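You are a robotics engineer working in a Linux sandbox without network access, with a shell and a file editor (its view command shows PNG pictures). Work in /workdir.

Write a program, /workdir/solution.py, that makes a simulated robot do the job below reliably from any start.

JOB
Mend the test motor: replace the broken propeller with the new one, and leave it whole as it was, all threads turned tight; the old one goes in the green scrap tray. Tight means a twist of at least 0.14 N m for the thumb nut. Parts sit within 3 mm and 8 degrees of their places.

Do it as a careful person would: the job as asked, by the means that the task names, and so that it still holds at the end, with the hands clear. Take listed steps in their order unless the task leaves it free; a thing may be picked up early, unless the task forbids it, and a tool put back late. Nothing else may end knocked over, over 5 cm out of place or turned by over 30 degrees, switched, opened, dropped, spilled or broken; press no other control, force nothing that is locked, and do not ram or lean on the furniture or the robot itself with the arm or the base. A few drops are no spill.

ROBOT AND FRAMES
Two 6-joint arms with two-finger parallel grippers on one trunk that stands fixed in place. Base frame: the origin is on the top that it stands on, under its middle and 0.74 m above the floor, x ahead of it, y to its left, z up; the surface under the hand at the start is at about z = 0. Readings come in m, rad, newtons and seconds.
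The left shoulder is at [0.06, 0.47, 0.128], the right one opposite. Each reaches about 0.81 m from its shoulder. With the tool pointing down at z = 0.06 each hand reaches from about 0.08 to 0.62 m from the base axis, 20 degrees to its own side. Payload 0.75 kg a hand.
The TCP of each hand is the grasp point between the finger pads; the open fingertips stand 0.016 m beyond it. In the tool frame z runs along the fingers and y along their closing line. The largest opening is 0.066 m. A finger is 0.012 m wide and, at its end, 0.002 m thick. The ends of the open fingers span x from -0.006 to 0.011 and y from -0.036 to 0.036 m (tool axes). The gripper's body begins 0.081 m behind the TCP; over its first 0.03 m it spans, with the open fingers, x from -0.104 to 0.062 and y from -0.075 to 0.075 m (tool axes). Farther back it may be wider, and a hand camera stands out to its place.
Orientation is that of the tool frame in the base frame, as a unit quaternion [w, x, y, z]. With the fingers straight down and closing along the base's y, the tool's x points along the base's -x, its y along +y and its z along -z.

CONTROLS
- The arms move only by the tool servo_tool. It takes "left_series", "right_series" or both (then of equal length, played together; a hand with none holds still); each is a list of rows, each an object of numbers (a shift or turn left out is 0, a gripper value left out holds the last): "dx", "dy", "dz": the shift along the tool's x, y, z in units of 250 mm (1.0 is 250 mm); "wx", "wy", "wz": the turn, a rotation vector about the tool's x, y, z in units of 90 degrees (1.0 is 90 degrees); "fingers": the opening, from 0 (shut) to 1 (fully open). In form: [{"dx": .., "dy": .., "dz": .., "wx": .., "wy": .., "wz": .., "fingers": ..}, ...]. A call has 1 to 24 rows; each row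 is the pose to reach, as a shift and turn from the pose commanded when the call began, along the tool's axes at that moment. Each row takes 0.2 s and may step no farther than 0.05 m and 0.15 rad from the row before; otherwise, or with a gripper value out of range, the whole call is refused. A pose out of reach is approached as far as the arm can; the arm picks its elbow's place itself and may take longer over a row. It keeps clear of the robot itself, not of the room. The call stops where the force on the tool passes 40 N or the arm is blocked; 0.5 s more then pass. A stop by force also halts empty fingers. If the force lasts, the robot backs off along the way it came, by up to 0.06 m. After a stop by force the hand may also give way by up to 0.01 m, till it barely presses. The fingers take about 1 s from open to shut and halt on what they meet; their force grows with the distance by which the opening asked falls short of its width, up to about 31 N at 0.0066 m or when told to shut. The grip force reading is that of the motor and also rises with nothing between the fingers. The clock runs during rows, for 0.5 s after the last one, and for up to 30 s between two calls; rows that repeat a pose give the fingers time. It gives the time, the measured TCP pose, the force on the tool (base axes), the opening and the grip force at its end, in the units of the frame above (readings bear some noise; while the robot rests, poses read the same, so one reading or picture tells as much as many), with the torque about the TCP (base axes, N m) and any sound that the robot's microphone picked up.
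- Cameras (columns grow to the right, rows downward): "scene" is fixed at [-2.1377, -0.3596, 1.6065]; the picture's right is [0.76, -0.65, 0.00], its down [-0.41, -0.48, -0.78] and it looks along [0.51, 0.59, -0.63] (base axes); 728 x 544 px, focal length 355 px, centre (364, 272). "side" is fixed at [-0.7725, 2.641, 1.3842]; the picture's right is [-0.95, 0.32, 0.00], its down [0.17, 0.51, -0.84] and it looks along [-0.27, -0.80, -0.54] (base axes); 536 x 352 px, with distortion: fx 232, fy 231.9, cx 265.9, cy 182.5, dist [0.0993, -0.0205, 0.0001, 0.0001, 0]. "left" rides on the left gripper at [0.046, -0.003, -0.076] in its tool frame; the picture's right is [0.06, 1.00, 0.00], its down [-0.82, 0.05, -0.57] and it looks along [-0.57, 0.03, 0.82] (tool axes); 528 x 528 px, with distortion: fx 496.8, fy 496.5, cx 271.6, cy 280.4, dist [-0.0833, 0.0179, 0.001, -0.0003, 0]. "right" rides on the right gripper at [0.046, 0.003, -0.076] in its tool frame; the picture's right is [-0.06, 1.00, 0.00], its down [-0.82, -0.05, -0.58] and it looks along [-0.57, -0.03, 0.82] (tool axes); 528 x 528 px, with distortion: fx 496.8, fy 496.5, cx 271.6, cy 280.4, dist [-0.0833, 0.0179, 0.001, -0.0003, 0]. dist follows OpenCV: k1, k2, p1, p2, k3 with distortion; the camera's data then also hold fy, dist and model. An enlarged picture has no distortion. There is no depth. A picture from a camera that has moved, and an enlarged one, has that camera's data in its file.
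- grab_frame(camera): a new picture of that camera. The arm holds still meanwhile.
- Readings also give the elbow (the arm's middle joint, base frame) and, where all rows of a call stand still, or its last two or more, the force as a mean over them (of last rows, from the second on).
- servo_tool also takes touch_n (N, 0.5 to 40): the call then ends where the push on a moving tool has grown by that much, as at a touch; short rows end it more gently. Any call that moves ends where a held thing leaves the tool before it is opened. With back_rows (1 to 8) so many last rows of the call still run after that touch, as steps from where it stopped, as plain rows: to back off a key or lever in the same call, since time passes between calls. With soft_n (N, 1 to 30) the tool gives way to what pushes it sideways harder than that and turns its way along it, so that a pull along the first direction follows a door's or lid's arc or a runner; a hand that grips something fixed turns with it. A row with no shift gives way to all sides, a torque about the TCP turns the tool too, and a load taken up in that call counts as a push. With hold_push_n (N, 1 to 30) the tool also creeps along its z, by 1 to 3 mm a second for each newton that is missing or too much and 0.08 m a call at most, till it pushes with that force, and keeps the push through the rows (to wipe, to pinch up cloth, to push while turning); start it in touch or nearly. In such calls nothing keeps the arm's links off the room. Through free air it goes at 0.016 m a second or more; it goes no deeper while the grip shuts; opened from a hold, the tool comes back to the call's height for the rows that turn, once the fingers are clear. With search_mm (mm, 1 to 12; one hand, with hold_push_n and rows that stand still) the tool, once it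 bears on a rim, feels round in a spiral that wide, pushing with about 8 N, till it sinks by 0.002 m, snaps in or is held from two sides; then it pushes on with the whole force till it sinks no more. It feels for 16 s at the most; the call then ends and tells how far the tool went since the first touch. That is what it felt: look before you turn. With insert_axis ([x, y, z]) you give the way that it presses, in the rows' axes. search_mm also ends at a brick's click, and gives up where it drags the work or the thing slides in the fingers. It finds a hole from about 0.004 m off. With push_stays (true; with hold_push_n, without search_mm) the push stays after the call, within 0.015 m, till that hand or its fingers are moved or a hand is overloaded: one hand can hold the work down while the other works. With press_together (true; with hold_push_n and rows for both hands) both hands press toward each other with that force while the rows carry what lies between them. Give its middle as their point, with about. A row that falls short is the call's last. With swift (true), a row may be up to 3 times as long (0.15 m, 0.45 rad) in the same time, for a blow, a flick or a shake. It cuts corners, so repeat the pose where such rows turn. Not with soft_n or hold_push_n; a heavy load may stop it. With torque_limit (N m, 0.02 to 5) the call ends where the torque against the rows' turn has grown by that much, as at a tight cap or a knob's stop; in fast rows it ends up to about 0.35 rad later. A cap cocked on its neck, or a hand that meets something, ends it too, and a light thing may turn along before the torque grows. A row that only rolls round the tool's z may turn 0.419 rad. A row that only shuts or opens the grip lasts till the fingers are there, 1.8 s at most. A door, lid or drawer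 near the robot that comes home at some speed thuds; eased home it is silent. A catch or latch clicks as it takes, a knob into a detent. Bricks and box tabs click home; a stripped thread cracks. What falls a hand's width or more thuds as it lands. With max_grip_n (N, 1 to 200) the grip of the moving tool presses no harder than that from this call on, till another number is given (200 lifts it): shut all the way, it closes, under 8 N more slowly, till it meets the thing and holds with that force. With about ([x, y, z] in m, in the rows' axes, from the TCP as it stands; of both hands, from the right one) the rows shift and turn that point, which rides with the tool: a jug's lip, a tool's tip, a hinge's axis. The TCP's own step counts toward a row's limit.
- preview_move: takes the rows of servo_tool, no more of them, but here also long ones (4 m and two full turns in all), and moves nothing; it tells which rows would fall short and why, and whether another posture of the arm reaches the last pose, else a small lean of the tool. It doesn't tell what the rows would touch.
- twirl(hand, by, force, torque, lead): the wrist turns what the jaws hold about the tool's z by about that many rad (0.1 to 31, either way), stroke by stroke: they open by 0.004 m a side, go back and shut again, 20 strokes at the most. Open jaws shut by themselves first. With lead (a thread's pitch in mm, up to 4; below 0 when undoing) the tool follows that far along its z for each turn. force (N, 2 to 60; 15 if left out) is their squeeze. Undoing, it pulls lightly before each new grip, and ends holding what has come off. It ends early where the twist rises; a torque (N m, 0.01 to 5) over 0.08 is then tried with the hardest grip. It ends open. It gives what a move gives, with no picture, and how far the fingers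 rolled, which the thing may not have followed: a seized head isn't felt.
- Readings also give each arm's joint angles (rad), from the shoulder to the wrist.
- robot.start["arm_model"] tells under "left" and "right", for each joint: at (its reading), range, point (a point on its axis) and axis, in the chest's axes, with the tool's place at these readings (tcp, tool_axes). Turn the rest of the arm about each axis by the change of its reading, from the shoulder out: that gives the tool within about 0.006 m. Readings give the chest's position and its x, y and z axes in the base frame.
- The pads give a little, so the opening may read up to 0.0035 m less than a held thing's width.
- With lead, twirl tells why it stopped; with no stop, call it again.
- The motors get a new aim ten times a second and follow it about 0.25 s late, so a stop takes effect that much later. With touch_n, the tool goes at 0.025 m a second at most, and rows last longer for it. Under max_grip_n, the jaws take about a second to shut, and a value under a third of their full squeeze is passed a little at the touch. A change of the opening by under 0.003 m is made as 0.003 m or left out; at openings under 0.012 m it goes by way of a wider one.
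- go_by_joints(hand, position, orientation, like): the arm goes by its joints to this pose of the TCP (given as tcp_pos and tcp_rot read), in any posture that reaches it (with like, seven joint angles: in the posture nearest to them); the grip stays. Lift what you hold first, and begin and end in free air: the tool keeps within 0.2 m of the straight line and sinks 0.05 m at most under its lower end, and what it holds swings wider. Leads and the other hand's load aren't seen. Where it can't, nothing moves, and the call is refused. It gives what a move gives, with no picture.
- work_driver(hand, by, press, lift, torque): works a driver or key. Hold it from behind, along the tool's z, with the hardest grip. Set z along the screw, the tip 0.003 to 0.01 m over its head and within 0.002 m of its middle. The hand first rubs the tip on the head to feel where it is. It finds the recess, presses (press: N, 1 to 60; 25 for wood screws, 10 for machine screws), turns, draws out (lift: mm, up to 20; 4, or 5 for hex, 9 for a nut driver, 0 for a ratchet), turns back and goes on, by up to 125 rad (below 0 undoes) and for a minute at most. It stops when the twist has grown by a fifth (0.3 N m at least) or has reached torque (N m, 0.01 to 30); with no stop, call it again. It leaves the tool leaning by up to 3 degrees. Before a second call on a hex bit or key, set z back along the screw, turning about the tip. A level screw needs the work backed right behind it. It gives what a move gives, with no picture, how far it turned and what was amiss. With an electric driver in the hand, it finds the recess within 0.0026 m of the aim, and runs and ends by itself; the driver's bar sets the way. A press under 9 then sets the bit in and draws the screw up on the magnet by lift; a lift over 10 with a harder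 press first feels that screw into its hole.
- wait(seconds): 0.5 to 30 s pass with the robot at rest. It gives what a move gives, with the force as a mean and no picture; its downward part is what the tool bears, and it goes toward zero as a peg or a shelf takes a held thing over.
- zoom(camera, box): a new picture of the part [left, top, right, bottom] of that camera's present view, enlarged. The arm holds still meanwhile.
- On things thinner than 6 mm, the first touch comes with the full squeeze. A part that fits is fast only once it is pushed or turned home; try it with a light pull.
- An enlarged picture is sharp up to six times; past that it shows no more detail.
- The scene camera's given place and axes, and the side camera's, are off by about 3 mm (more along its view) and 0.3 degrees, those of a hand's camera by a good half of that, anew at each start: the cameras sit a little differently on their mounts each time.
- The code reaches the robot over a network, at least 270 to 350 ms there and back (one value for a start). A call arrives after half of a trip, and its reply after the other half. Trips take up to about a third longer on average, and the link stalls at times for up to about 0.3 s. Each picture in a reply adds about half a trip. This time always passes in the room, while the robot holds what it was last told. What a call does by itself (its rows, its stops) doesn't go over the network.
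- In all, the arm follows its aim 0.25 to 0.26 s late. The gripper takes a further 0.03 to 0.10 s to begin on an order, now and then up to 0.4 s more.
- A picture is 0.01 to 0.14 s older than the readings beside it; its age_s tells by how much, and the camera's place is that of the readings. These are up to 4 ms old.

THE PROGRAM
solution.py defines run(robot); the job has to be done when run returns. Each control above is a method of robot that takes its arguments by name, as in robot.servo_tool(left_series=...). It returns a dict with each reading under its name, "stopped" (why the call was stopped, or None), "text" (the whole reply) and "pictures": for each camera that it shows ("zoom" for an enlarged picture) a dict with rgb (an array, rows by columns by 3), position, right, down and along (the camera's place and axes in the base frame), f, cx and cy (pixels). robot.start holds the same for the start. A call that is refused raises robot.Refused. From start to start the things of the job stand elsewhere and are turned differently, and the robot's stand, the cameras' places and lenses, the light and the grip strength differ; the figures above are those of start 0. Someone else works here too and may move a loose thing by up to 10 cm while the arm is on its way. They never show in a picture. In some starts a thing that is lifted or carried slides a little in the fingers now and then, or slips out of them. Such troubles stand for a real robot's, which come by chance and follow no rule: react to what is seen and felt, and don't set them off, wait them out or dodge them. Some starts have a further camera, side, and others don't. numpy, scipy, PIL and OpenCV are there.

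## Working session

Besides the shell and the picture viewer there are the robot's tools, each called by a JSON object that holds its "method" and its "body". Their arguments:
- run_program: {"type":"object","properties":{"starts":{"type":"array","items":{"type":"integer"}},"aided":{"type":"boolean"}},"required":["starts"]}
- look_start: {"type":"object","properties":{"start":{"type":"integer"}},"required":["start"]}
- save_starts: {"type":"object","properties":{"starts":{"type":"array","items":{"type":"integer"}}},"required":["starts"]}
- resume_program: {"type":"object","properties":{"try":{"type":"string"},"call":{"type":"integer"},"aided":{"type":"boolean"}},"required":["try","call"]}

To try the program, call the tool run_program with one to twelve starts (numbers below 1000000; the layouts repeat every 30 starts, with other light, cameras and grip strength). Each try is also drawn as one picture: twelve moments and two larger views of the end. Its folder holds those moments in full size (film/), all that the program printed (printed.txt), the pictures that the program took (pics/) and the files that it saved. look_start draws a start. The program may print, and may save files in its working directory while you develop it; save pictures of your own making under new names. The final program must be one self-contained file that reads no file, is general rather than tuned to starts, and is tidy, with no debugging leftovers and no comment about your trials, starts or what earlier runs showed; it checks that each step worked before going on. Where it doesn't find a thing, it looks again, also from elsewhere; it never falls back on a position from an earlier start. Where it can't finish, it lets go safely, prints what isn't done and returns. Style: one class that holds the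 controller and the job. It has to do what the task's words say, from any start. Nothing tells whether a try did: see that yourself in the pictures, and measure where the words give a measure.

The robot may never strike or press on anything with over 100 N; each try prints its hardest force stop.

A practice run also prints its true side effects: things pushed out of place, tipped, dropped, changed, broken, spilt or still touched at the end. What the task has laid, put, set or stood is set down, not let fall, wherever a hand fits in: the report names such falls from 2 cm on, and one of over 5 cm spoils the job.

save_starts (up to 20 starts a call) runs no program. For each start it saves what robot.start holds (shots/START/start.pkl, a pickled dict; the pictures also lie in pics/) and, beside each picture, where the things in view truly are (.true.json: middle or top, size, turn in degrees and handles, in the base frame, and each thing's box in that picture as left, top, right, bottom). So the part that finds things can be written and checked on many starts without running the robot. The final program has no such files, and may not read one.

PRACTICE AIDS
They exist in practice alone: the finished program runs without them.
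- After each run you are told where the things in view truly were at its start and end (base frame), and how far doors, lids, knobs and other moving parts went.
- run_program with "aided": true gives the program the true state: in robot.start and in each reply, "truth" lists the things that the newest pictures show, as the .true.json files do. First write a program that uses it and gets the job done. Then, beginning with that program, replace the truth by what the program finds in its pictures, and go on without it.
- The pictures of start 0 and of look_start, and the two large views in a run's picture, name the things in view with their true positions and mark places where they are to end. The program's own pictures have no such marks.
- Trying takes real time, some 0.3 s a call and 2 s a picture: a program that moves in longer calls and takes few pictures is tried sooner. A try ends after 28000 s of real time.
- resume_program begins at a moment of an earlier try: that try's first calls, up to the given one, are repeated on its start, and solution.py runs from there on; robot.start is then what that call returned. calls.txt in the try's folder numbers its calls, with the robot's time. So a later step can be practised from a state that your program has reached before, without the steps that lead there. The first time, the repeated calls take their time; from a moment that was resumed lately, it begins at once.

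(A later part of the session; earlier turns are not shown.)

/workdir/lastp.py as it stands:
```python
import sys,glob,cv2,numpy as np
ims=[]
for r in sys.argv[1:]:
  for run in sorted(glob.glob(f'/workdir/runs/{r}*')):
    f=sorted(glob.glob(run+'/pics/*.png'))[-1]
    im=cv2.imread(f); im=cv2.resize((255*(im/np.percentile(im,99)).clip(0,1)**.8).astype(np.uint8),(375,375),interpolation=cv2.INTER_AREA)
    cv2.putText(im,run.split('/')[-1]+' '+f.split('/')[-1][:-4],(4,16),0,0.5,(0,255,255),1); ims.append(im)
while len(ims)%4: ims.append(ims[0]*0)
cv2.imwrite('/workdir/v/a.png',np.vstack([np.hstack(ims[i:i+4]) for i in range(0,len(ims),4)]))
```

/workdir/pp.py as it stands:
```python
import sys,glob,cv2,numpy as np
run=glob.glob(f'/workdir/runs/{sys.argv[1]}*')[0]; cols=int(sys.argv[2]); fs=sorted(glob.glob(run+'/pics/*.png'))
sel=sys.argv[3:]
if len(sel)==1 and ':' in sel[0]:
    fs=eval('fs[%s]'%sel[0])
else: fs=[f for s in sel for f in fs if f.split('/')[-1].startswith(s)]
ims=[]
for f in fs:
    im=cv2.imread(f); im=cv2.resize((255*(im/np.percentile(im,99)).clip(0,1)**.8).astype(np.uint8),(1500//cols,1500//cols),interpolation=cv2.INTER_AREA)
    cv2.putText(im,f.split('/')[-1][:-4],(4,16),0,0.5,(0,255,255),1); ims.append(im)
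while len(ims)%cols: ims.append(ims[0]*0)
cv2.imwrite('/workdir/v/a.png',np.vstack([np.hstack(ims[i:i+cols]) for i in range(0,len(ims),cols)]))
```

```bash
cd /workdir; sed -n 1243,1304p solution.py; sed -n 1340,1734p solution.py
```

```text
                if pose and np.linalg.norm(pose[0] - spot) < 0.07:
                    return chain(invert(shift), pose)
        raise RuntimeError(f"the {hand} hand does not see the {TITLE[name]} in the other one")

    def fetch(self, wanted, name):
        """Get a loose part into that hand, the right way up and squarely gripped."""
        for _ in range(12):
            hand = next((hand for hand, held in self.held.items() if held == name), None)
            if not hand:
                self.pick(wanted, name)
                continue
            place, axes = self.grip[hand]
            if axes[2, 2] > (0.6 if name in RINGS else -0.5):
                self.hand_over(hand)
            elif (hand != wanted or axes[2, 2] > -0.985 or np.linalg.norm(place - GRIP[0]) > 0.008
                  or self.gap(hand) < 2 * RADIUS[name] - 0.005):
                self.park(hand)
            else:
                return
        raise RuntimeError(f"the {wanted} hand gets no good grip on the {TITLE[name]}")

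    def set_down(self, hand, pose, gap):
        """Lower the held part to this pose till it touches, let go and rise."""
        goal = chain(pose, invert(self.grip[hand]))
        self.move(hand, raised(goal, 0.06))
        self.move(hand, raised(goal, 0.014), speed=0.08)
        self.shift(hand, np.arange(1, 9)[:, None] * -0.0035 * UP, touch_n=6)
        foot = chain(self.pose(hand), self.grip[hand])[0]
        if foot[2] > pose[0][2] + 0.007:
            self.shift(hand, np.arange(1, 7)[:, None] * -0.0035 * UP, touch_n=8)
            foot = chain(self.pose(hand), self.grip[hand])[0]
        if foot[2] > pose[0][2] + 0.016 and self.gap(hand) > 0.012:     # a blade held by its faces may hang down
            raise RuntimeError(f"something is under the {TITLE[self.held[hand]]}")
        self.place[self.held[hand]] = np.r_[foot[:2], pose[0][2]]
        self.let_go(hand, gap)
        self.move(hand, raised(self.pose(hand), 0.06), speed=0.08)

    def park(self, hand):
        """Stand the held part on a free place, which is looked at first."""
        name, (place, axes) = self.held[hand], self.grip[hand]
        if axes[2, 2] > -0.75:      # too far for the hand to lean: a ring is left to tip flat, the rest lies as it lay
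            points = np.vstack(self.hulls(name)) @ axes.T + place
            axes = turn([0, -0.58 * np.sign(axes[0, 2]) * (name in RINGS and axes[2, 2] < 0.6), 0]) @ DOWN
            middle, up = points.mean(0), axes[:, 2]
            self.grip[hand] = middle - up * ((middle - points) @ up).max(), axes
        seat = self.free_place(hand)
        for _ in range(5):
            cramp = self.cramp(hand, seat, *self.obstacles())
            self.travel(hand, self.above(hand, seat))
            view = self.look(hand)
            self.fit_grip(view)
            self.map_bench(view)
            self.grip[hand] = self.grip[hand][0], axes
            if self.cramp(hand, seat, *self.obstacles()) < cramp + 0.004:
                break
            seat = self.free_place(hand)
        else:
            raise RuntimeError(f"there is no room for the {TITLE[name]}")
        self.set_down(hand, seat, self.opening(name))
        self.taken |= np.linalg.norm(BENCH - seat[0][:2], axis=2) < RADIUS[name]

    def locate_tray(self):

    def watch(self):
        """A picture from the right hand, with the hand's pose corrected by the stand and the held part measured."""
        view = self.look("right")
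        view["grip"] = bool(self.held["right"]) and self.fit_grip(view)
        view["tracked"] = self.track(view)
        return view

    def on_axis(self, name, z):
        """A part's pose on the shaft, with its foot at that height. Turned so, the fingers miss the blades."""
        return self.stand + UP * z, turn(UP * -np.pi / 2 * (name in PROPELLERS)) @ self.heading

    def foot(self):
        return chain(self.pose("right"), self.grip["right"])[0][2]

    def face_stand(self, gap=None):
        """Come before the stand and make sure of the hand's pose there."""
        for offset in ([-0.05, 0, 0.2], [-0.08, 0, 0.2], [-0.07, -0.04, 0.2]):
            self.travel("right", (self.stand + offset, DOWN), gap)
            view = self.watch()
            if view["tracked"]:
                return view
            self.locate_stand(self.stand)
        raise RuntimeError("the test stand is not clearly seen")

    def locate_stand(self, near):
        """Look for the stand from several sides of a place. A held part hides what is straight ahead."""
        for aside in (-0.05, -0.11, 0.03, -0.2, 0.1):
            view = self.view_of("right", near + [-0.08, aside, 0], 0.24)
            if view and self.find_stand(view):
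                return
        raise RuntimeError("the test stand is nowhere to be seen")

    def seen_on_shaft(self, view, name):
        """The pose of the topmost part on the shaft as fitted to the picture, or None if it is not there."""
        cover = view["cover"].copy()
        if name != "cone":
            shaft = np.vstack([ring(SHAFT_R, SEAT[name] + HEIGHT[name]), ring(SHAFT_R, SHAFT_TOP)])
            self.paint(cover, view, view["pose"], shaft + self.stand, 9, 2)
        for lift in (0, 0.004, 0.008, 0.013, 0.019, 0.025):
            guess = chain(self.on_axis(name, SEAT[name] + lift), (np.zeros(3), turn(UP * self.astray)))
            pose = self.fit_part(view, name, guess, (0.0003, 0.003, 0.002), cover, 0.7)
            if pose and np.hypot(*(pose[0] - self.stand)[:2]) < 0.002:
                return pose
        return self.askew_cone(view) if name == "cone" else None

    def askew_cone(self, view):
        """The pose of the cone where it hangs askew over the shaft's tip, or None."""
        guesses = [(self.stand + UP * (CONE_SEAT + 0.002), turn(UP * heading) @ turn([0, tilt, 0]))
                   for tilt in (0.25, 0.6) for heading in np.radians(np.arange(0, 360, 30))]
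        fits = [self.rate_part(view, "cone", guess, (0.005, 0.005, 0.15)) for guess in guesses]
        pose, good, seen = max(fits, key=lambda fit: 2 * fit[1] - fit[2])
        on_tip = np.linalg.norm(pose[0] - guesses[0][0]) < 0.025 and pose[1][2, 2] > 0.5
        return pose if on_tip and good >= 26 and good > 0.7 * seen else None

    def gauge_blades(self, view):
        """Measure how far the propeller on the shaft is turned; without one in sight, that is nil."""
        cover, (place, axes) = view["cover"].copy(), self.on_axis("new", PLATE_HIGH)
        self.paint(cover, view, view["pose"], np.vstack([ring(0.014, z) for z in (0.125, 0.15)]) + self.stand, 9, 2)
        fits = [self.rate_part(view, "new", (place, axes @ turn(UP * angle)), (0.0003, 0.0005, 0.002), cover)
                for angle in np.radians(np.arange(0, 180, 6))]
        pose, good, seen = max(fits, key=lambda fit: 2 * fit[1] - fit[2])
        angle = (turn_of(pose[1] @ axes.T)[2] + 0.7) % np.pi - 0.7
        self.astray = angle if good >= 14 and good > 0.6 * seen else 0.0

    def inspect(self, name):
        """Look whether that part is the topmost on the shaft, and how it sits there."""
        view = self.face_stand(FULL_GAP)
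        if name != "cone":
            self.gauge_blades(view)
        pose = self.seen_on_shaft(view, name)
        square = bool(pose and pose[1][2, 2] > 0.996)
        self.on_shaft = [part for part in self.on_shaft if part != name] + [name] * square
        if not square:
            return pose
        foot = pose[0][2] if pose[0][2] > SEAT[name] + 0.0025 else SEAT[name]
        return self.stand + UP * foot, turn(UP * turn_of(pose[1])[2]) if name in PROPELLERS else self.heading

    def close_in(self, name, pose):
        """From before the stand, bring the open fingers round a part on the shaft; they close across its tilt."""
        axis = pose[1][:, 2]
        if name not in self.on_shaft:
            pose = pose[0] + 0.015 * (axis - UP), turn(UP * np.angle((axis[0] + 1j * axis[1]) ** 2) / 2)
        goal = raised(chain(pose, invert(NUT_GRIP if name == "nut" else GRIP)), 0.0015 * (name in PROPELLERS))
        self.move("right", (np.r_[goal[0][:2], CLEAR + 0.006], goal[1]), raised(goal, 0.018),
                  speed=0.08, gap=self.opening(name))
        if not self.watch()["tracked"]:
            raise RuntimeError("the test stand is not where it was")
        self.move("right", raised(goal, 0.002), speed=0.04)
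        self.watch()
        self.settle("right", goal)
        return goal

    def draw_off(self, name):
        """Pull the held part straight up, clear of the shaft."""
        self.on_shaft = [part for part in self.on_shaft if part != name]
        for _ in range(4):
            clear = raised(self.pose("right"), SHAFT_TOP + 0.013 - self.foot())
            self.follow("right", self.line("right", [clear], 0.03))
            if self.foot() > SHAFT_TOP + 0.004 and self.holds("right", name):
                return
        raise RuntimeError(f"the {TITLE[name]} did not come off")

    def stroke(self, to, gap, step=0.41, **options):
        """Set the fingers and roll the wrist to that angle; shut fingers follow the thread."""
        by = to - self.read_joints("right")[5]
        lead = self.read_pose("right")[1].T @ UP * -PITCH * by / (2 * np.pi) * (gap == 0)
        rows = [dict(self.row((lead * share, np.eye(3))), wz=float(by * share / (np.pi / 2)), fingers=gap / FULL_GAP)
                for share in np.linspace(0, 1, int(abs(by) / step) + 2)]
        stopped = self.call("servo_tool", right_series=rows, **options)["stopped"]
        if gap == 0 and not self.holds("right", "nut"):
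            raise RuntimeError("the fingers are not on the thumb nut")
        return stopped

    def new_grip(self, angle, foot):
        """Let go of the nut, roll back to that angle, and keep the open fingers centred on it."""
        self.stroke(angle, 0.04)
        self.held["right"] = None
        view = self.watch()
        if not view["tracked"]:
            raise RuntimeError("the test stand is not where it was")
        goal = self.stand + UP * (foot + NUT_GRIP[0][2]), upright(yaw_of("right", self.pose("right")[1]))
        self.settle("right", goal, sideways=0.0018, upward=0.0028)
        return view

    def is_free(self):
        """Whether the nut in the fingers follows a light pull; if not, the pull is taken back."""
        before = self.pose("right")[0][2]
        self.shift("right", [UP * 0.004, UP * 0.008])
        if self.pose("right")[0][2] > before + 0.003:
            return True
        self.shift("right", [UP * -0.004, UP * -0.008])
        return False

    def unscrew(self, foot):
        """Turn the nut off its thread, stroke by stroke; it ends in the fingers."""
        for _ in range(14):
            self.new_grip(SWEEP, min(foot, SEAT["nut"] + THREAD))
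            self.stroke(-SWEEP, 0, max_grip_n=200)
            foot += PITCH * SWEEP / np.pi
            if foot > SEAT["nut"] + THREAD and self.is_free():
                self.held["right"], self.grip["right"] = "nut", NUT_GRIP
                return
        raise RuntimeError("the thumb nut does not come off its thread")

    def screw_on(self, foot):
        """Run the nut down its thread, stroke by stroke, and turn it tight."""
        for _ in range(12):
            self.new_grip(-SWEEP, max(foot, SEAT["nut"] + 0.0025))     # the fingertips stay off the washer
            foot -= PITCH * SWEEP / np.pi
            if self.stroke(SWEEP, 0, step=0.26, max_grip_n=200, torque_limit=0.08) and self.tighten():
                return
        raise RuntimeError("the thumb nut does not get tight")

    def tighten(self):
        """Turn the nut on slowly; whether it stops the wrist with the full twist twice in a row."""
        for _ in range(2):
            self.new_grip(0.5, SEAT["nut"] + 0.001)
            if not self.stroke(1.2, 0, step=0.05, max_grip_n=200, torque_limit=TWIST):
                return False
        return True

    def swing_blades(self):
        """Swing the loose propeller into its place, with a blade between the half-shut fingers."""
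        place, axes = self.on_axis("new", PLATE_HIGH)
        ways = [chain((place, axes @ turn(UP * (angle + np.pi))), (np.array([-0.06, 0, 0.014]), DOWN))
                for angle in np.linspace(self.astray - np.pi * (self.astray > 0.8), 0, 8)]
        self.move("right", (np.r_[ways[0][0][:2], CLEAR], ways[0][1]), ways[0], speed=0.08, gap=0.05)
        self.set_gap("right", 0.026)
        self.move("right", *ways[1:], speed=0.04)
        self.astray = 0.0
        self.watch()
        self.settle("right", ways[-1], sideways=0.0015, upward=0.004, tries=4)
        self.set_gap("right", 0.05)
        self.rise("right")

    def realign(self, nut):
        """Loosen the nut, which is at this pose, and bring the propeller under it back into its place."""
        if nut[0][2] < SEAT["nut"] + 0.001:
            self.close_in("nut", nut)
            self.new_grip(SWEEP, SEAT["nut"])
            self.stroke(-SWEEP, 0, max_grip_n=200)
            self.stroke(0, 0.04)
            self.rise("right")
        for _ in range(4):
            if self.inspect("nut") and abs(self.astray) < 0.06:
                return
            self.swing_blades()
        raise RuntimeError("the new propeller does not swing into its place")

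    def hold_above(self, name, aim):
        """The hand's pose with the part above the shaft's tip; it makes up for most of the part's lean."""
        place, axes = self.grip["right"]
        lean = np.cross(axes[:, 2], DOWN[:, 2])
        return chain((aim + UP * 0.014, self.on_axis(name, 0)[1]), invert((place, turn(0.4 * lean) @ axes)))

    def over_shaft(self, name, aim):
        """Hold the part just above the shaft's tip, coming from above as on the way down."""
        goal = self.hold_above(name, self.stand + aim)
        self.move("right", (goal[0] + [-0.015, 0, 0.018], goal[1]), raised(goal, 0.008), goal, speed=0.08)
        view = self.watch()
        if not (view["tracked"] and view["grip"]):
            raise RuntimeError(f"the {TITLE[name]} is not clearly seen over the shaft")
        self.settle("right", self.hold_above(name, self.stand + aim), sideways=0.001, upward=0.008, tries=6)

    def wiggle(self, centre, radius, push, count):
        """Push down lightly while the wrist leads the held part round in a spiral."""
        here, angles = self.forward("right", self.joints("right"))[0], np.arange(count) * np.pi / 4
        spiral = np.c_[np.cos(angles), np.sin(angles)] * np.linspace(0.001, radius, count)[:, None]
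        poses = [self.forward("right", self.bend("right", np.r_[centre[:2] + step, 0]))[0]
                 for step in np.vstack([spiral, np.zeros((2, 2))])]
        return self.call("servo_tool", right_series=[self.row(chain(invert(here), pose)) for pose in poses],
                         hold_push_n=push, insert_axis=(-here[1][2]).tolist())["stopped"]

    def slide_down(self, name, aim, depth):
        """Get the held part over the shaft's tip and down till its foot is at that height."""
        entry, stalls = SHAFT_TOP - CONE_BORE * (name == "cone"), 0
        onto = raised(self.pose("right"), entry - 0.002 - self.foot())
        stopped = self.follow("right", self.line("right", [onto], 0.015))
        while not stopped and self.foot() > depth + 0.002 and stalls < (1 if self.foot() < depth + 0.005 else 4):
            foot = chain(self.pose("right"), self.grip["right"])[0]
            if foot[2] > entry - 0.002:
                stopped = self.wiggle(self.stand + aim - foot, 0.004 + 0.0007 * stalls, 1, 22)
            else:
                stopped = self.wiggle(np.zeros(2), 0.002 + 0.0007 * stalls, 2 + 2 * stalls, 14)
            stalls = 0 if self.foot() < foot[2] - 0.001 else stalls + 1
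        if stopped:
            raise RuntimeError(f"the {TITLE[name]} was stopped on its way down the shaft")
        return self.foot() < depth + 0.006

    def thread_on(self, name):
        """Get the held part onto the shaft and lower it as far as it slides; each try aims a little elsewhere."""
        self.face_stand()
        for x, y in AIMS:
            aim = self.on_axis(name, 0)[1] @ [x, y, SHAFT_TOP]
            self.over_shaft(name, aim)
            if self.slide_down(name, aim, SEAT[name] + THREAD * (name == "nut")):
                self.on_shaft.append(name)
                return
            self.draw_off(name)
        raise RuntimeError(f"the {TITLE[name]} does not go onto the shaft")

    def push_home(self):
        """Press on the cone's shoulders with the half-shut fingers till it snaps into its catch."""
        above = chain(self.on_axis("cone", SEAT["cone"] + 0.043), invert(GRIP))
        for force in (24, 28, 32):
            self.move("right", above, speed=0.06)
            self.watch()
            self.settle("right", above, sideways=0.0015, upward=0.005, tries=4)
            self.set_gap("right", 0.027)
            self.shift("right", np.arange(1, 25)[:, None] * -0.0025 * UP, touch_n=force)
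            self.set_gap("right", FULL_GAP)
            if self.snapped:
                return
        raise RuntimeError("the spinner cone does not snap home")

    # --------------------------------------------------------------------- the job

    def survey(self):
        """Find the test stand, calibrate the right hand on it, and map the bench before it."""
        self.locate_stand(AHEAD)
        self.wall = self.stand[1] - WALL
        self.place["new"] = self.stand + [-0.06, -0.2, PEG_LEVEL]
        self.place["tray"] = self.stand + [-0.04, 0.23, 0]
        for aside in (0.03, -0.16):
            self.view_of("right", np.array([0.24, self.stand[1] + aside, 0]), 0.22)
        self.seek("right", "new")

    def anchor_left(self):
        """Calibrate the left hand on the stand, once."""
        for offset in ([-0.15, 0.12, 0.2], [-0.12, 0.15, 0.2], [-0.09, 0.17, 0.2], [-0.17, 0.09, 0.18]):
            pose = self.highest("left", self.stand + offset, upright(np.arctan2(-offset[1], -offset[0])))
            if pose and not self.left_anchored:
                self.travel("left", pose, FULL_GAP)
                self.left_anchored = self.find_stand(self.look("left"))
        if not self.left_anchored:
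            raise RuntimeError("the left hand does not see the test stand")

    def take_off(self, name, pose):
        """Take the topmost part off the shaft, where it was seen at this pose."""
        grasp = self.close_in(name, pose)
        if name == "nut":
            self.unscrew(pose[0][2])
        else:
            self.take("right", name, grasp, pose)
        self.draw_off(name)

    def strip(self, name, again):
        """Take a part off the shaft and stand it on the bench."""
        pose = name not in self.held.values() and self.inspect(name)
        if pose:
            self.take_off(name, pose)
        elif name not in self.place and name not in self.held.values():
            raise RuntimeError(f"the {TITLE[name]} is not seen on the shaft")
        self.fetch("right", name)
        self.park("right")

    def scrap(self, name, again):
        """Carry the broken propeller to the tray with the left hand."""
        if again and name not in self.held.values() and self.is_in_tray():
            return
        self.fetch("left", name)
        self.lay_in_tray()
        if not self.is_in_tray():
            raise RuntimeError("the broken propeller is not inside the scrap tray")

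    def build(self, name, again):
        """Put a part on the shaft and make it fast."""
        if again and self.held["right"] == name and name not in self.on_shaft:
            self.park("right")
        pose = self.inspect(name) if again and name not in self.held.values() else None
        if pose and name == "nut":
            if abs(self.astray) > 0.06:
                self.realign(pose)
            self.close_in(name, pose)
        elif name != "cone" or name not in self.on_shaft or not pose or pose[0][2] > SEAT[name] + 0.004:
            if pose:
                self.take_off(name, pose)
            self.fetch("right", name)
            self.thread_on(name)
        if name == "nut":
            self.screw_on(pose[0][2] if pose else SEAT[name] + THREAD)
        self.let_go("right", self.opening(name))
        if name == "cone":
            self.push_home()
        self.rise("right")
        pose = self.inspect(name)
        if name not in self.on_shaft or pose[0][2] > SEAT[name] + 0.001:
            raise RuntimeError(f"the {TITLE[name]} does not sit in its place")
        if name in ("new", "nut") and abs(self.astray) > 0.09:
            raise RuntimeError("the new propeller is turned out of its place")

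    def regain(self):
        """After a mishap: see what the hands still hold, open the empty ones and take both up."""
        for hand in ("right", "left"):
            name = self.held[hand]
            if name and not self.holds(hand, name):
                self.place[name], self.held[hand] = self.pose(hand)[0] * [1, 1, 0], None
            if not self.held[hand] and self.gap(hand) < 0.045:
                self.set_gap(hand, self.gap(hand) + 0.016)
            if self.pose(hand)[1][2, 2] > -0.6:     # it still lies level, as for passing a part on
                self.move(hand, self.beside_meet(hand))
            self.rise(hand)

    def attempt(self, step, name):
        """Do a step of the job, starting it anew after a mishap."""
        for count in range(8):
            try:
                if count:
                    self.regain()
                return step(name, count > 0)
            except self.mishaps as error:
                trouble = error
                print(f"Trouble: {error}.")
        raise RuntimeError(trouble)

    def unload(self, hand):
        """Stand the held part on a free place; failing that, lower it at the hand's waiting place till it touches."""
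        try:
            self.park(hand)
        except self.mishaps:
            self.travel(hand, (HOME[hand], DOWN))
            self.follow(hand, self.line(hand, [(HOME[hand] * [1, 1, 0.04], DOWN)], 0.06), touch_n=12)
            self.let_go(hand, FULL_GAP)
            self.rise(hand)

    def withdraw(self):
        """Set down what is still held, and take the hands clear."""
        self.regain()
        for hand in self.held:
            if self.held[hand]:
                self.unload(hand)
        for hand in self.held:
            self.retire(hand)

    def work(self):
        steps = [(f"taking off the {TITLE[name]}", self.strip, name) for name in ("cone", "nut", "washer", "old")]
        steps.append(("scrapping the broken propeller", self.scrap, "old"))
        steps += [(f"fitting the {TITLE[name]}", self.build, name) for name in ("new", "washer", "nut", "cone")]
        try:
            self.attempt(lambda *_: self.survey(), None)
            while steps:
                self.attempt(*steps[0][1:])
                steps.pop(0)
            print("The motor is mended.")
        except RuntimeError:
            print("Not done: " + ", ".join(step[0] for step in steps) + ".")
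        try:
            self.withdraw()
        except self.mishaps as error:
            print(f"The hands are not clear: {error}.")


def run(robot):
    MotorRepair(robot).work()
```

```bash
cd /workdir; ls runs/065_start133/pics/*.png | wc -l; python3 pp.py 065_start133 5 -20:
```

```text
81
```

View /workdir/v/a.png

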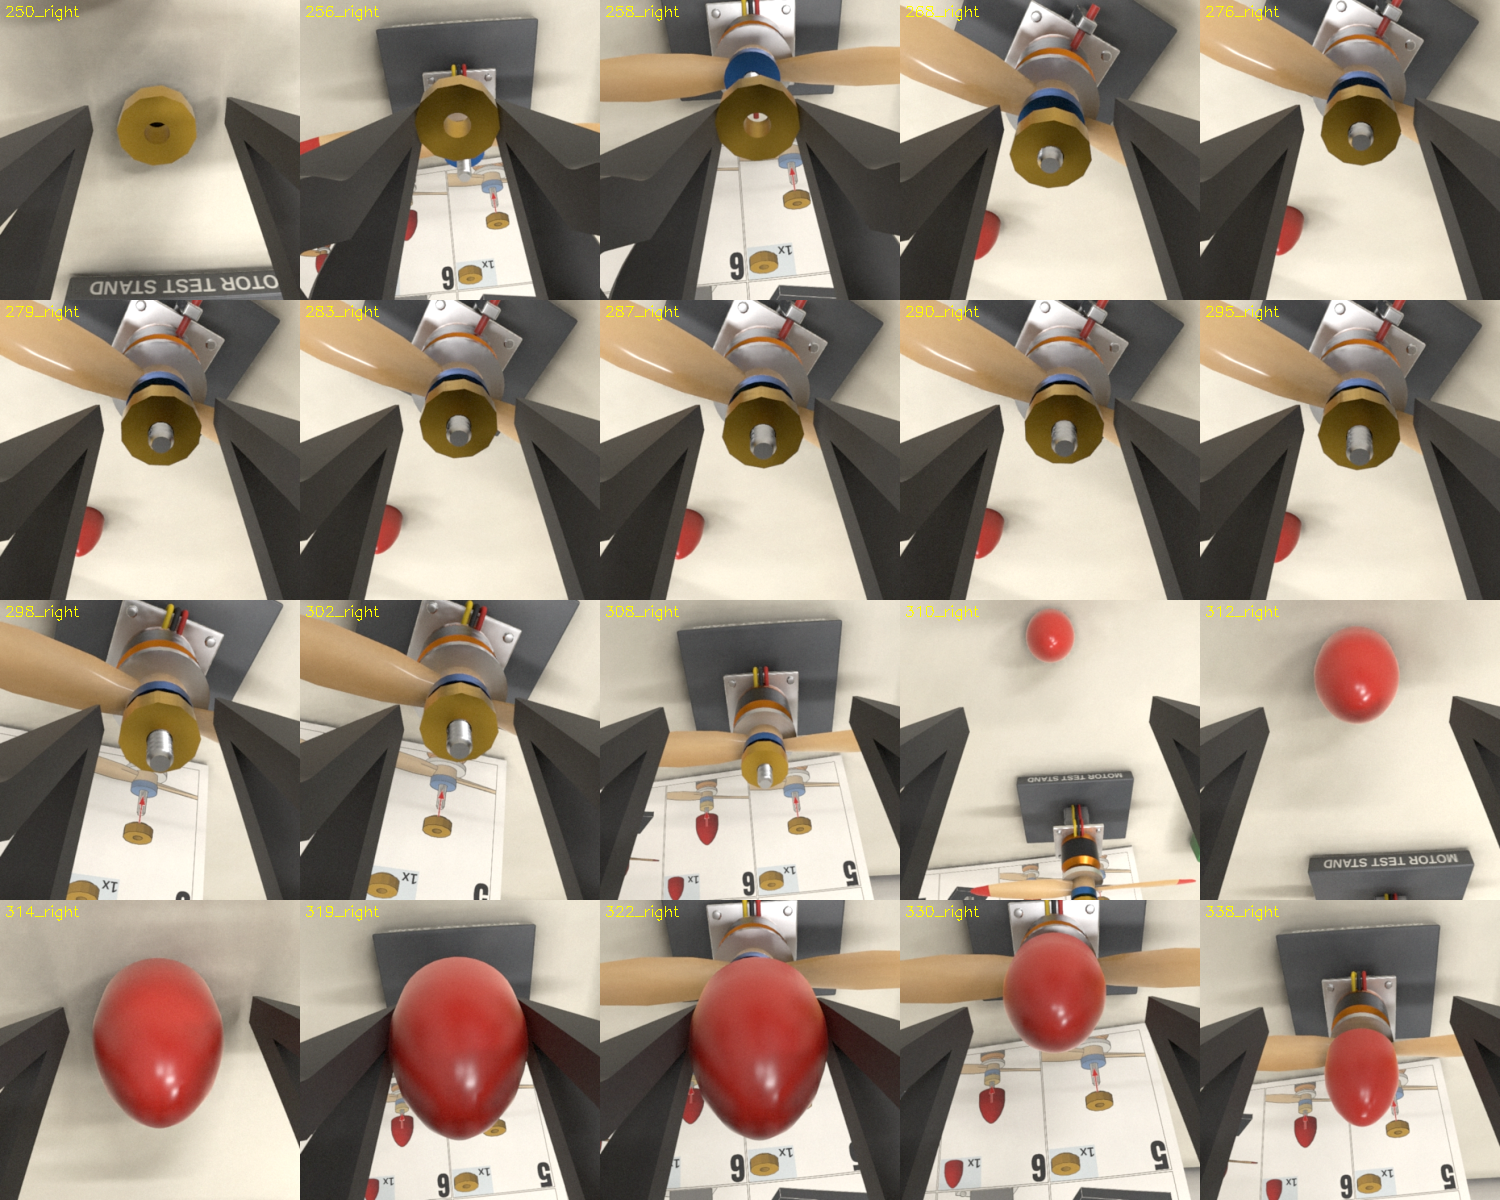

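```bash
cd /workdir; python3 pp.py 065_start133 6 2:38; sed -n 940,1050p solution.py; sed -n 1157,1180p solution.py
```

```text
    # ----------------------------------------------------------- work on the bench

    def obstacles(self, free=0):
        """Points of the firm things (the stand, and the leaflet behind what is known to be free) and the loose ones."""
        base = np.mgrid[-1:1:16j, -1:1:16j].reshape(2, -1).T * BASE[:2]
        firm = [np.c_[base, np.full(len(base), BASE[3])], (LEAFLET + [max(free, BEHIND), 0, 0]) @ self.heading,
                ring(0.036, 0.07), ring(0.022, PLATE_HIGH), ring(0.016, SHAFT_TOP)]
        if self.on_shaft:
            firm += [np.linspace([x, -BLADE, 0.125], [x, BLADE, 0.125], 30) @ turn(UP * -self.astray)
                     for x in (-0.012, 0.012)]
        cells = BENCH[::3, ::3][self.taken[::3, ::3]]
        loose = np.c_[cells, np.full(len(cells), UNKNOWN)]
        for name in RINGS:
            if name in self.place and name not in self.held.values() and name not in self.on_shaft:
                loose[np.hypot(*(loose - self.place[name])[:, :2].T) < 0.027, 2] = HEIGHT[name]
        return np.vstack(firm) @ self.heading.T + self.stand, loose

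    @staticmethod
    def opening(name):
        return min(2 * RADIUS[name] + 0.021, FULL_GAP)

    def room(self, points, pose, name):
        """By how much the hand at this pose, open for that part, clears these points."""
        x, y, z = ((points - pose[0]) @ pose[1]).T
        back = np.clip(TIP + 0.002 - z, 0, 0.055)
        fingers = np.max([np.abs(x - 0.0025) - 0.009 - 0.12 * back,
                          np.abs(y) - self.opening(name) / 2 - 0.002 - 0.92 * back, z - TIP], 0)
        body = np.max([x - 0.067, -0.107 - x, np.abs(y) - 0.08, z + 0.07], 0)
        return np.minimum(fingers, body).min(initial=1)

    def cramp(self, hand, seat, firm, loose):
        """How cramped a seat is for setting the held part down and taking it up again; infinite if it will not do."""
        name = self.held[hand]
        size = [BLADE if name in PROPELLERS else RADIUS[name], RADIUS[name]]
        grasps = [chain(seat, invert(grip)) for grip in (self.grip[hand], GRIP)]
        rooms = np.array([(np.abs((np.vstack([firm, loose]) - seat[0]) @ seat[1][:, :2]) - size).max(1).min()]
                         + [self.room(points, grasp, name) for points in (firm, loose) for grasp in grasps])
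        return max(0.018 - rooms.min(), 0) if (rooms > [0.003] * 3 + [-0.006] * 2).all() else np.inf

    def above(self, hand, seat):
        """The hand's pose high over a seat, or None if it cannot work there."""
        if not self.reaches(hand, (seat[0] + [-0.008, 0, 0.02], seat[1] @ DOWN)):
            return None
        return self.highest(hand, seat[0] + [0.008, 0, CARRY], seat[1] @ DOWN)

    def free_place(self, hand):
        """A free seat for the held part before the stand, within reach of each hand that has to get there.

        The lane between the stand and the tray, which both hands reach, is kept for passing things on.
        """
        name = self.held[hand]
        hands = {hand, "left" if name == "old" else "right"}
        wish = self.stand + ([-0.17, 0.105, 0] if "left" in hands else [-0.145, -0.02, 0])
        spots = np.mgrid[0.12:0.45:0.008, -0.52:0.4:0.008, 0:1].reshape(3, -1).T
        costs = np.linalg.norm(spots - wish, axis=1) + 2 * np.maximum(spots[:, 1] - wish[1] - 0.02, 0)
        things, best, least = self.obstacles(), None, np.inf
        for k in np.argsort(costs):
            for yaw in (0,) if name in PROPELLERS else (0, np.pi / 2, -np.pi / 2):
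                seat, cost = (spots[k], turn(UP * yaw)), costs[k] + 0.06 * abs(yaw)
                cost += 12 * self.cramp(hand, seat, *things) if cost < least else 0
                if (cost < least and all(self.above(each, seat) for each in hands)
                        and self.reaches(hand, chain(seat, invert(self.grip[hand])))):
                    best, least = seat, cost
        if not best:
            raise RuntimeError(f"there is no room for the {TITLE[name]}")
        return best

    def view_of(self, hand, place, height=0.2):
        """Go to where the hand's camera looks down on a place and take a picture; None if it is out of reach."""
        if hand == "left":
            self.anchor_left()
        poses = [self.highest(hand, np.r_[place[0] - back, place[1], height], turn([0, lean, 0]) @ DOWN)
                 for back, lean in ((0.07, 0), (0.03, 0.2), (-0.01, 0.4), (-0.04, 0.55), (0.11, 0), (0.15, 0))]
        if not any(poses):
            return None
        self.travel(hand, max(filter(None, poses), key=lambda pose: min(pose[0][2], height - 0.03)))
        if not self.held[hand] and self.gap(hand) < 0.04:       # half-shut fingers hide much
            self.set_gap(hand, FULL_GAP)
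        view = self.look(hand)
        self.map_bench(view)
        return view

    def sight(self, hand, name, place):
        """The pose of a loose part, if a look at this place shows it."""
        view = self.view_of(hand, place)
        pose = view and self.find_part(view, name, self.place[name])
        if pose and self.seat_of(name, pose)[0][2] < -0.01:     # under the bench: its distance was misjudged
            ray = view["pose"][0] - pose[0]
            return pose[0] - ray * self.seat_of(name, pose)[0][2] / ray[2], pose[1]
        if view and not pose and name in PROPELLERS and not self.on_shaft:
            pose = self.find_blades(view, name)
            view = pose and self.view_of(hand, pose[0])
            if view:
                pose = self.find_part(view, name, pose[0] * [1, 1, 0]) or self.find_blades(view, name)
        return pose

    def seek(self, first, name):
        """Look for a loose part where it was last, then farther and farther off, with one hand and the other."""
        farthest = self.stand[0] + 0.07
        offsets = sorted(np.mgrid[-0.33:0.12:0.11, -0.28:0.3:0.14, 0:1].reshape(3, -1).T, key=np.linalg.norm)
        places = np.minimum(self.place[name], [farthest, 1, 1]) + offsets
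        for some in (places[:9], places[9:]):
            for hand in (first, OTHER[first]):
                for place in some[(some[:, 0] > 0.04) & (some[:, 0] <= farthest) & (some[:, 1] > self.wall + 0.1)]:
                    try:
                        pose = self.sight(hand, name, place)
                    except RuntimeError:        # the robot itself is in the way of this view
                        self.regain()
                        continue
                    if pose:
                        self.place[name] = self.seat_of(name, pose)[0]
    def reach_down(self, hand, name, pose, grasp, style):
        """From just above a part, go down round it, looking twice, and take it."""
        def aim_at(seen):
            if not seen:
                self.misses += 1
                raise RuntimeError(f"the {TITLE[name]} is not where it was")
            self.place[name] = self.seat_of(name, seen)[0]
            aim = min(self.grasps(name, seen, style), key=lambda other: np.abs(other[1] - grasp[1]).sum())
            if np.hypot(*(aim[0] - grasp[0])[:2]) > 0.025 or np.abs(aim[1] - grasp[1]).max() > 0.35:
                raise RuntimeError(f"the {TITLE[name]} has been moved")
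            return aim

        view = self.look(hand)
        pose = self.find_part(view, name, self.place[name]) or self.fit_part(view, name, pose, (0.01, 0.005, 0.03))
        grasp = aim_at(pose)
        way = [drawn_back(grasp, by) for by in (max(HEIGHT[name] - 0.002, 0.026), 0.004)]
        self.follow(hand, self.line(hand, way, 0.04), touch_n=12)
        pose = self.fit_part(self.look(hand), name, pose, (0.003, 0.002, 0.02))
        grasp = aim_at(pose)
        self.settle(hand, grasp, sideways=0.002, lean=0.022, tries=3)
        self.take(hand, name, grasp, pose)

    def go_astride(self, hand, name, grasp):
        """Set the open fingertips down on the bench, to both sides of a blade or of a part that stands on edge."""
```

View /workdir/v/a.png

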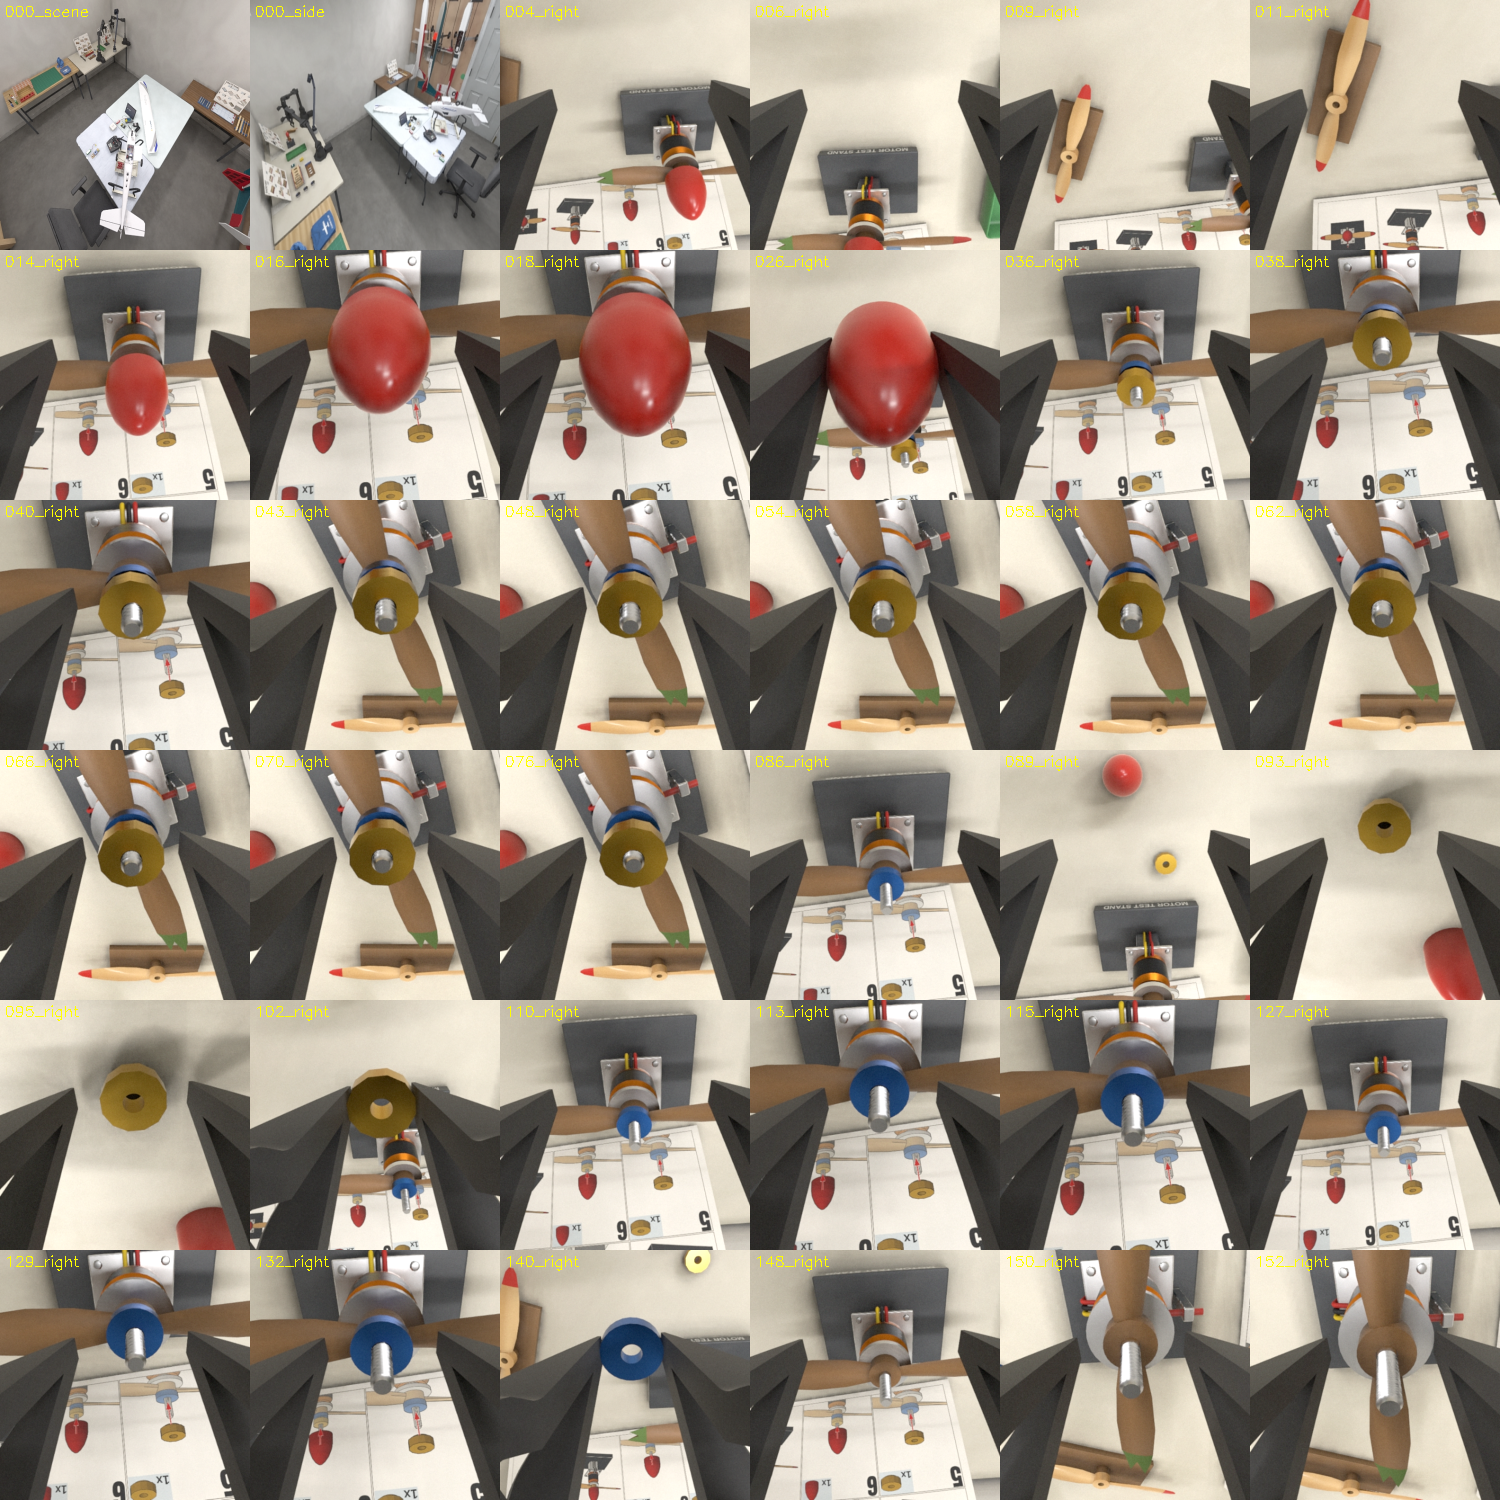

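```bash
cd /workdir; python3 lastp.py 065; cp v/a.png v/last065.png; python3 pp.py 064_start122 7 6:48; cp v/a.png v/t122.png; grep -c . runs/06[345]_*/printed.txt; grep -H Trouble runs/06[345]_*/printed.txt
```

```text
runs/063_start101/printed.txt:1
runs/063_start131/printed.txt:1
runs/064_start111/printed.txt:1
runs/064_start112/printed.txt:1
runs/064_start113/printed.txt:1
runs/064_start114/printed.txt:2
runs/064_start115/printed.txt:2
runs/064_start116/printed.txt:1
runs/064_start117/printed.txt:1
runs/064_start118/printed.txt:1
runs/064_start119/printed.txt:1
runs/064_start120/printed.txt:1
runs/064_start121/printed.txt:1
runs/064_start122/printed.txt:2
runs/065_start123/printed.txt:2
runs/065_start124/printed.txt:1
runs/065_start125/printed.txt:1
runs/065_start126/printed.txt:2
runs/065_start127/printed.txt:1
runs/065_start128/printed.txt:1
runs/065_start129/printed.txt:1
runs/065_start130/printed.txt:1
runs/065_start132/printed.txt:1
runs/065_start133/printed.txt:3
runs/064_start114/printed.txt:Trouble: the right hand fell short of [0.2   0.048 0.215].
runs/064_start115/printed.txt:Trouble: the broken propeller has been moved.
runs/064_start122/printed.txt:Trouble: the fingers are not on the thumb nut.
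runs/065_start123/printed.txt:Trouble: the broken propeller has been moved.
runs/065_start126/printed.txt:Trouble: the washer is not where it was.
runs/065_start133/printed.txt:Trouble: the right hand was stopped on its way (stopped in row 5 (right hand): the held thing left the tool; the commanded pose is now the measured one).
runs/065_start133/printed.txt:Trouble: the washer did not come off.
```

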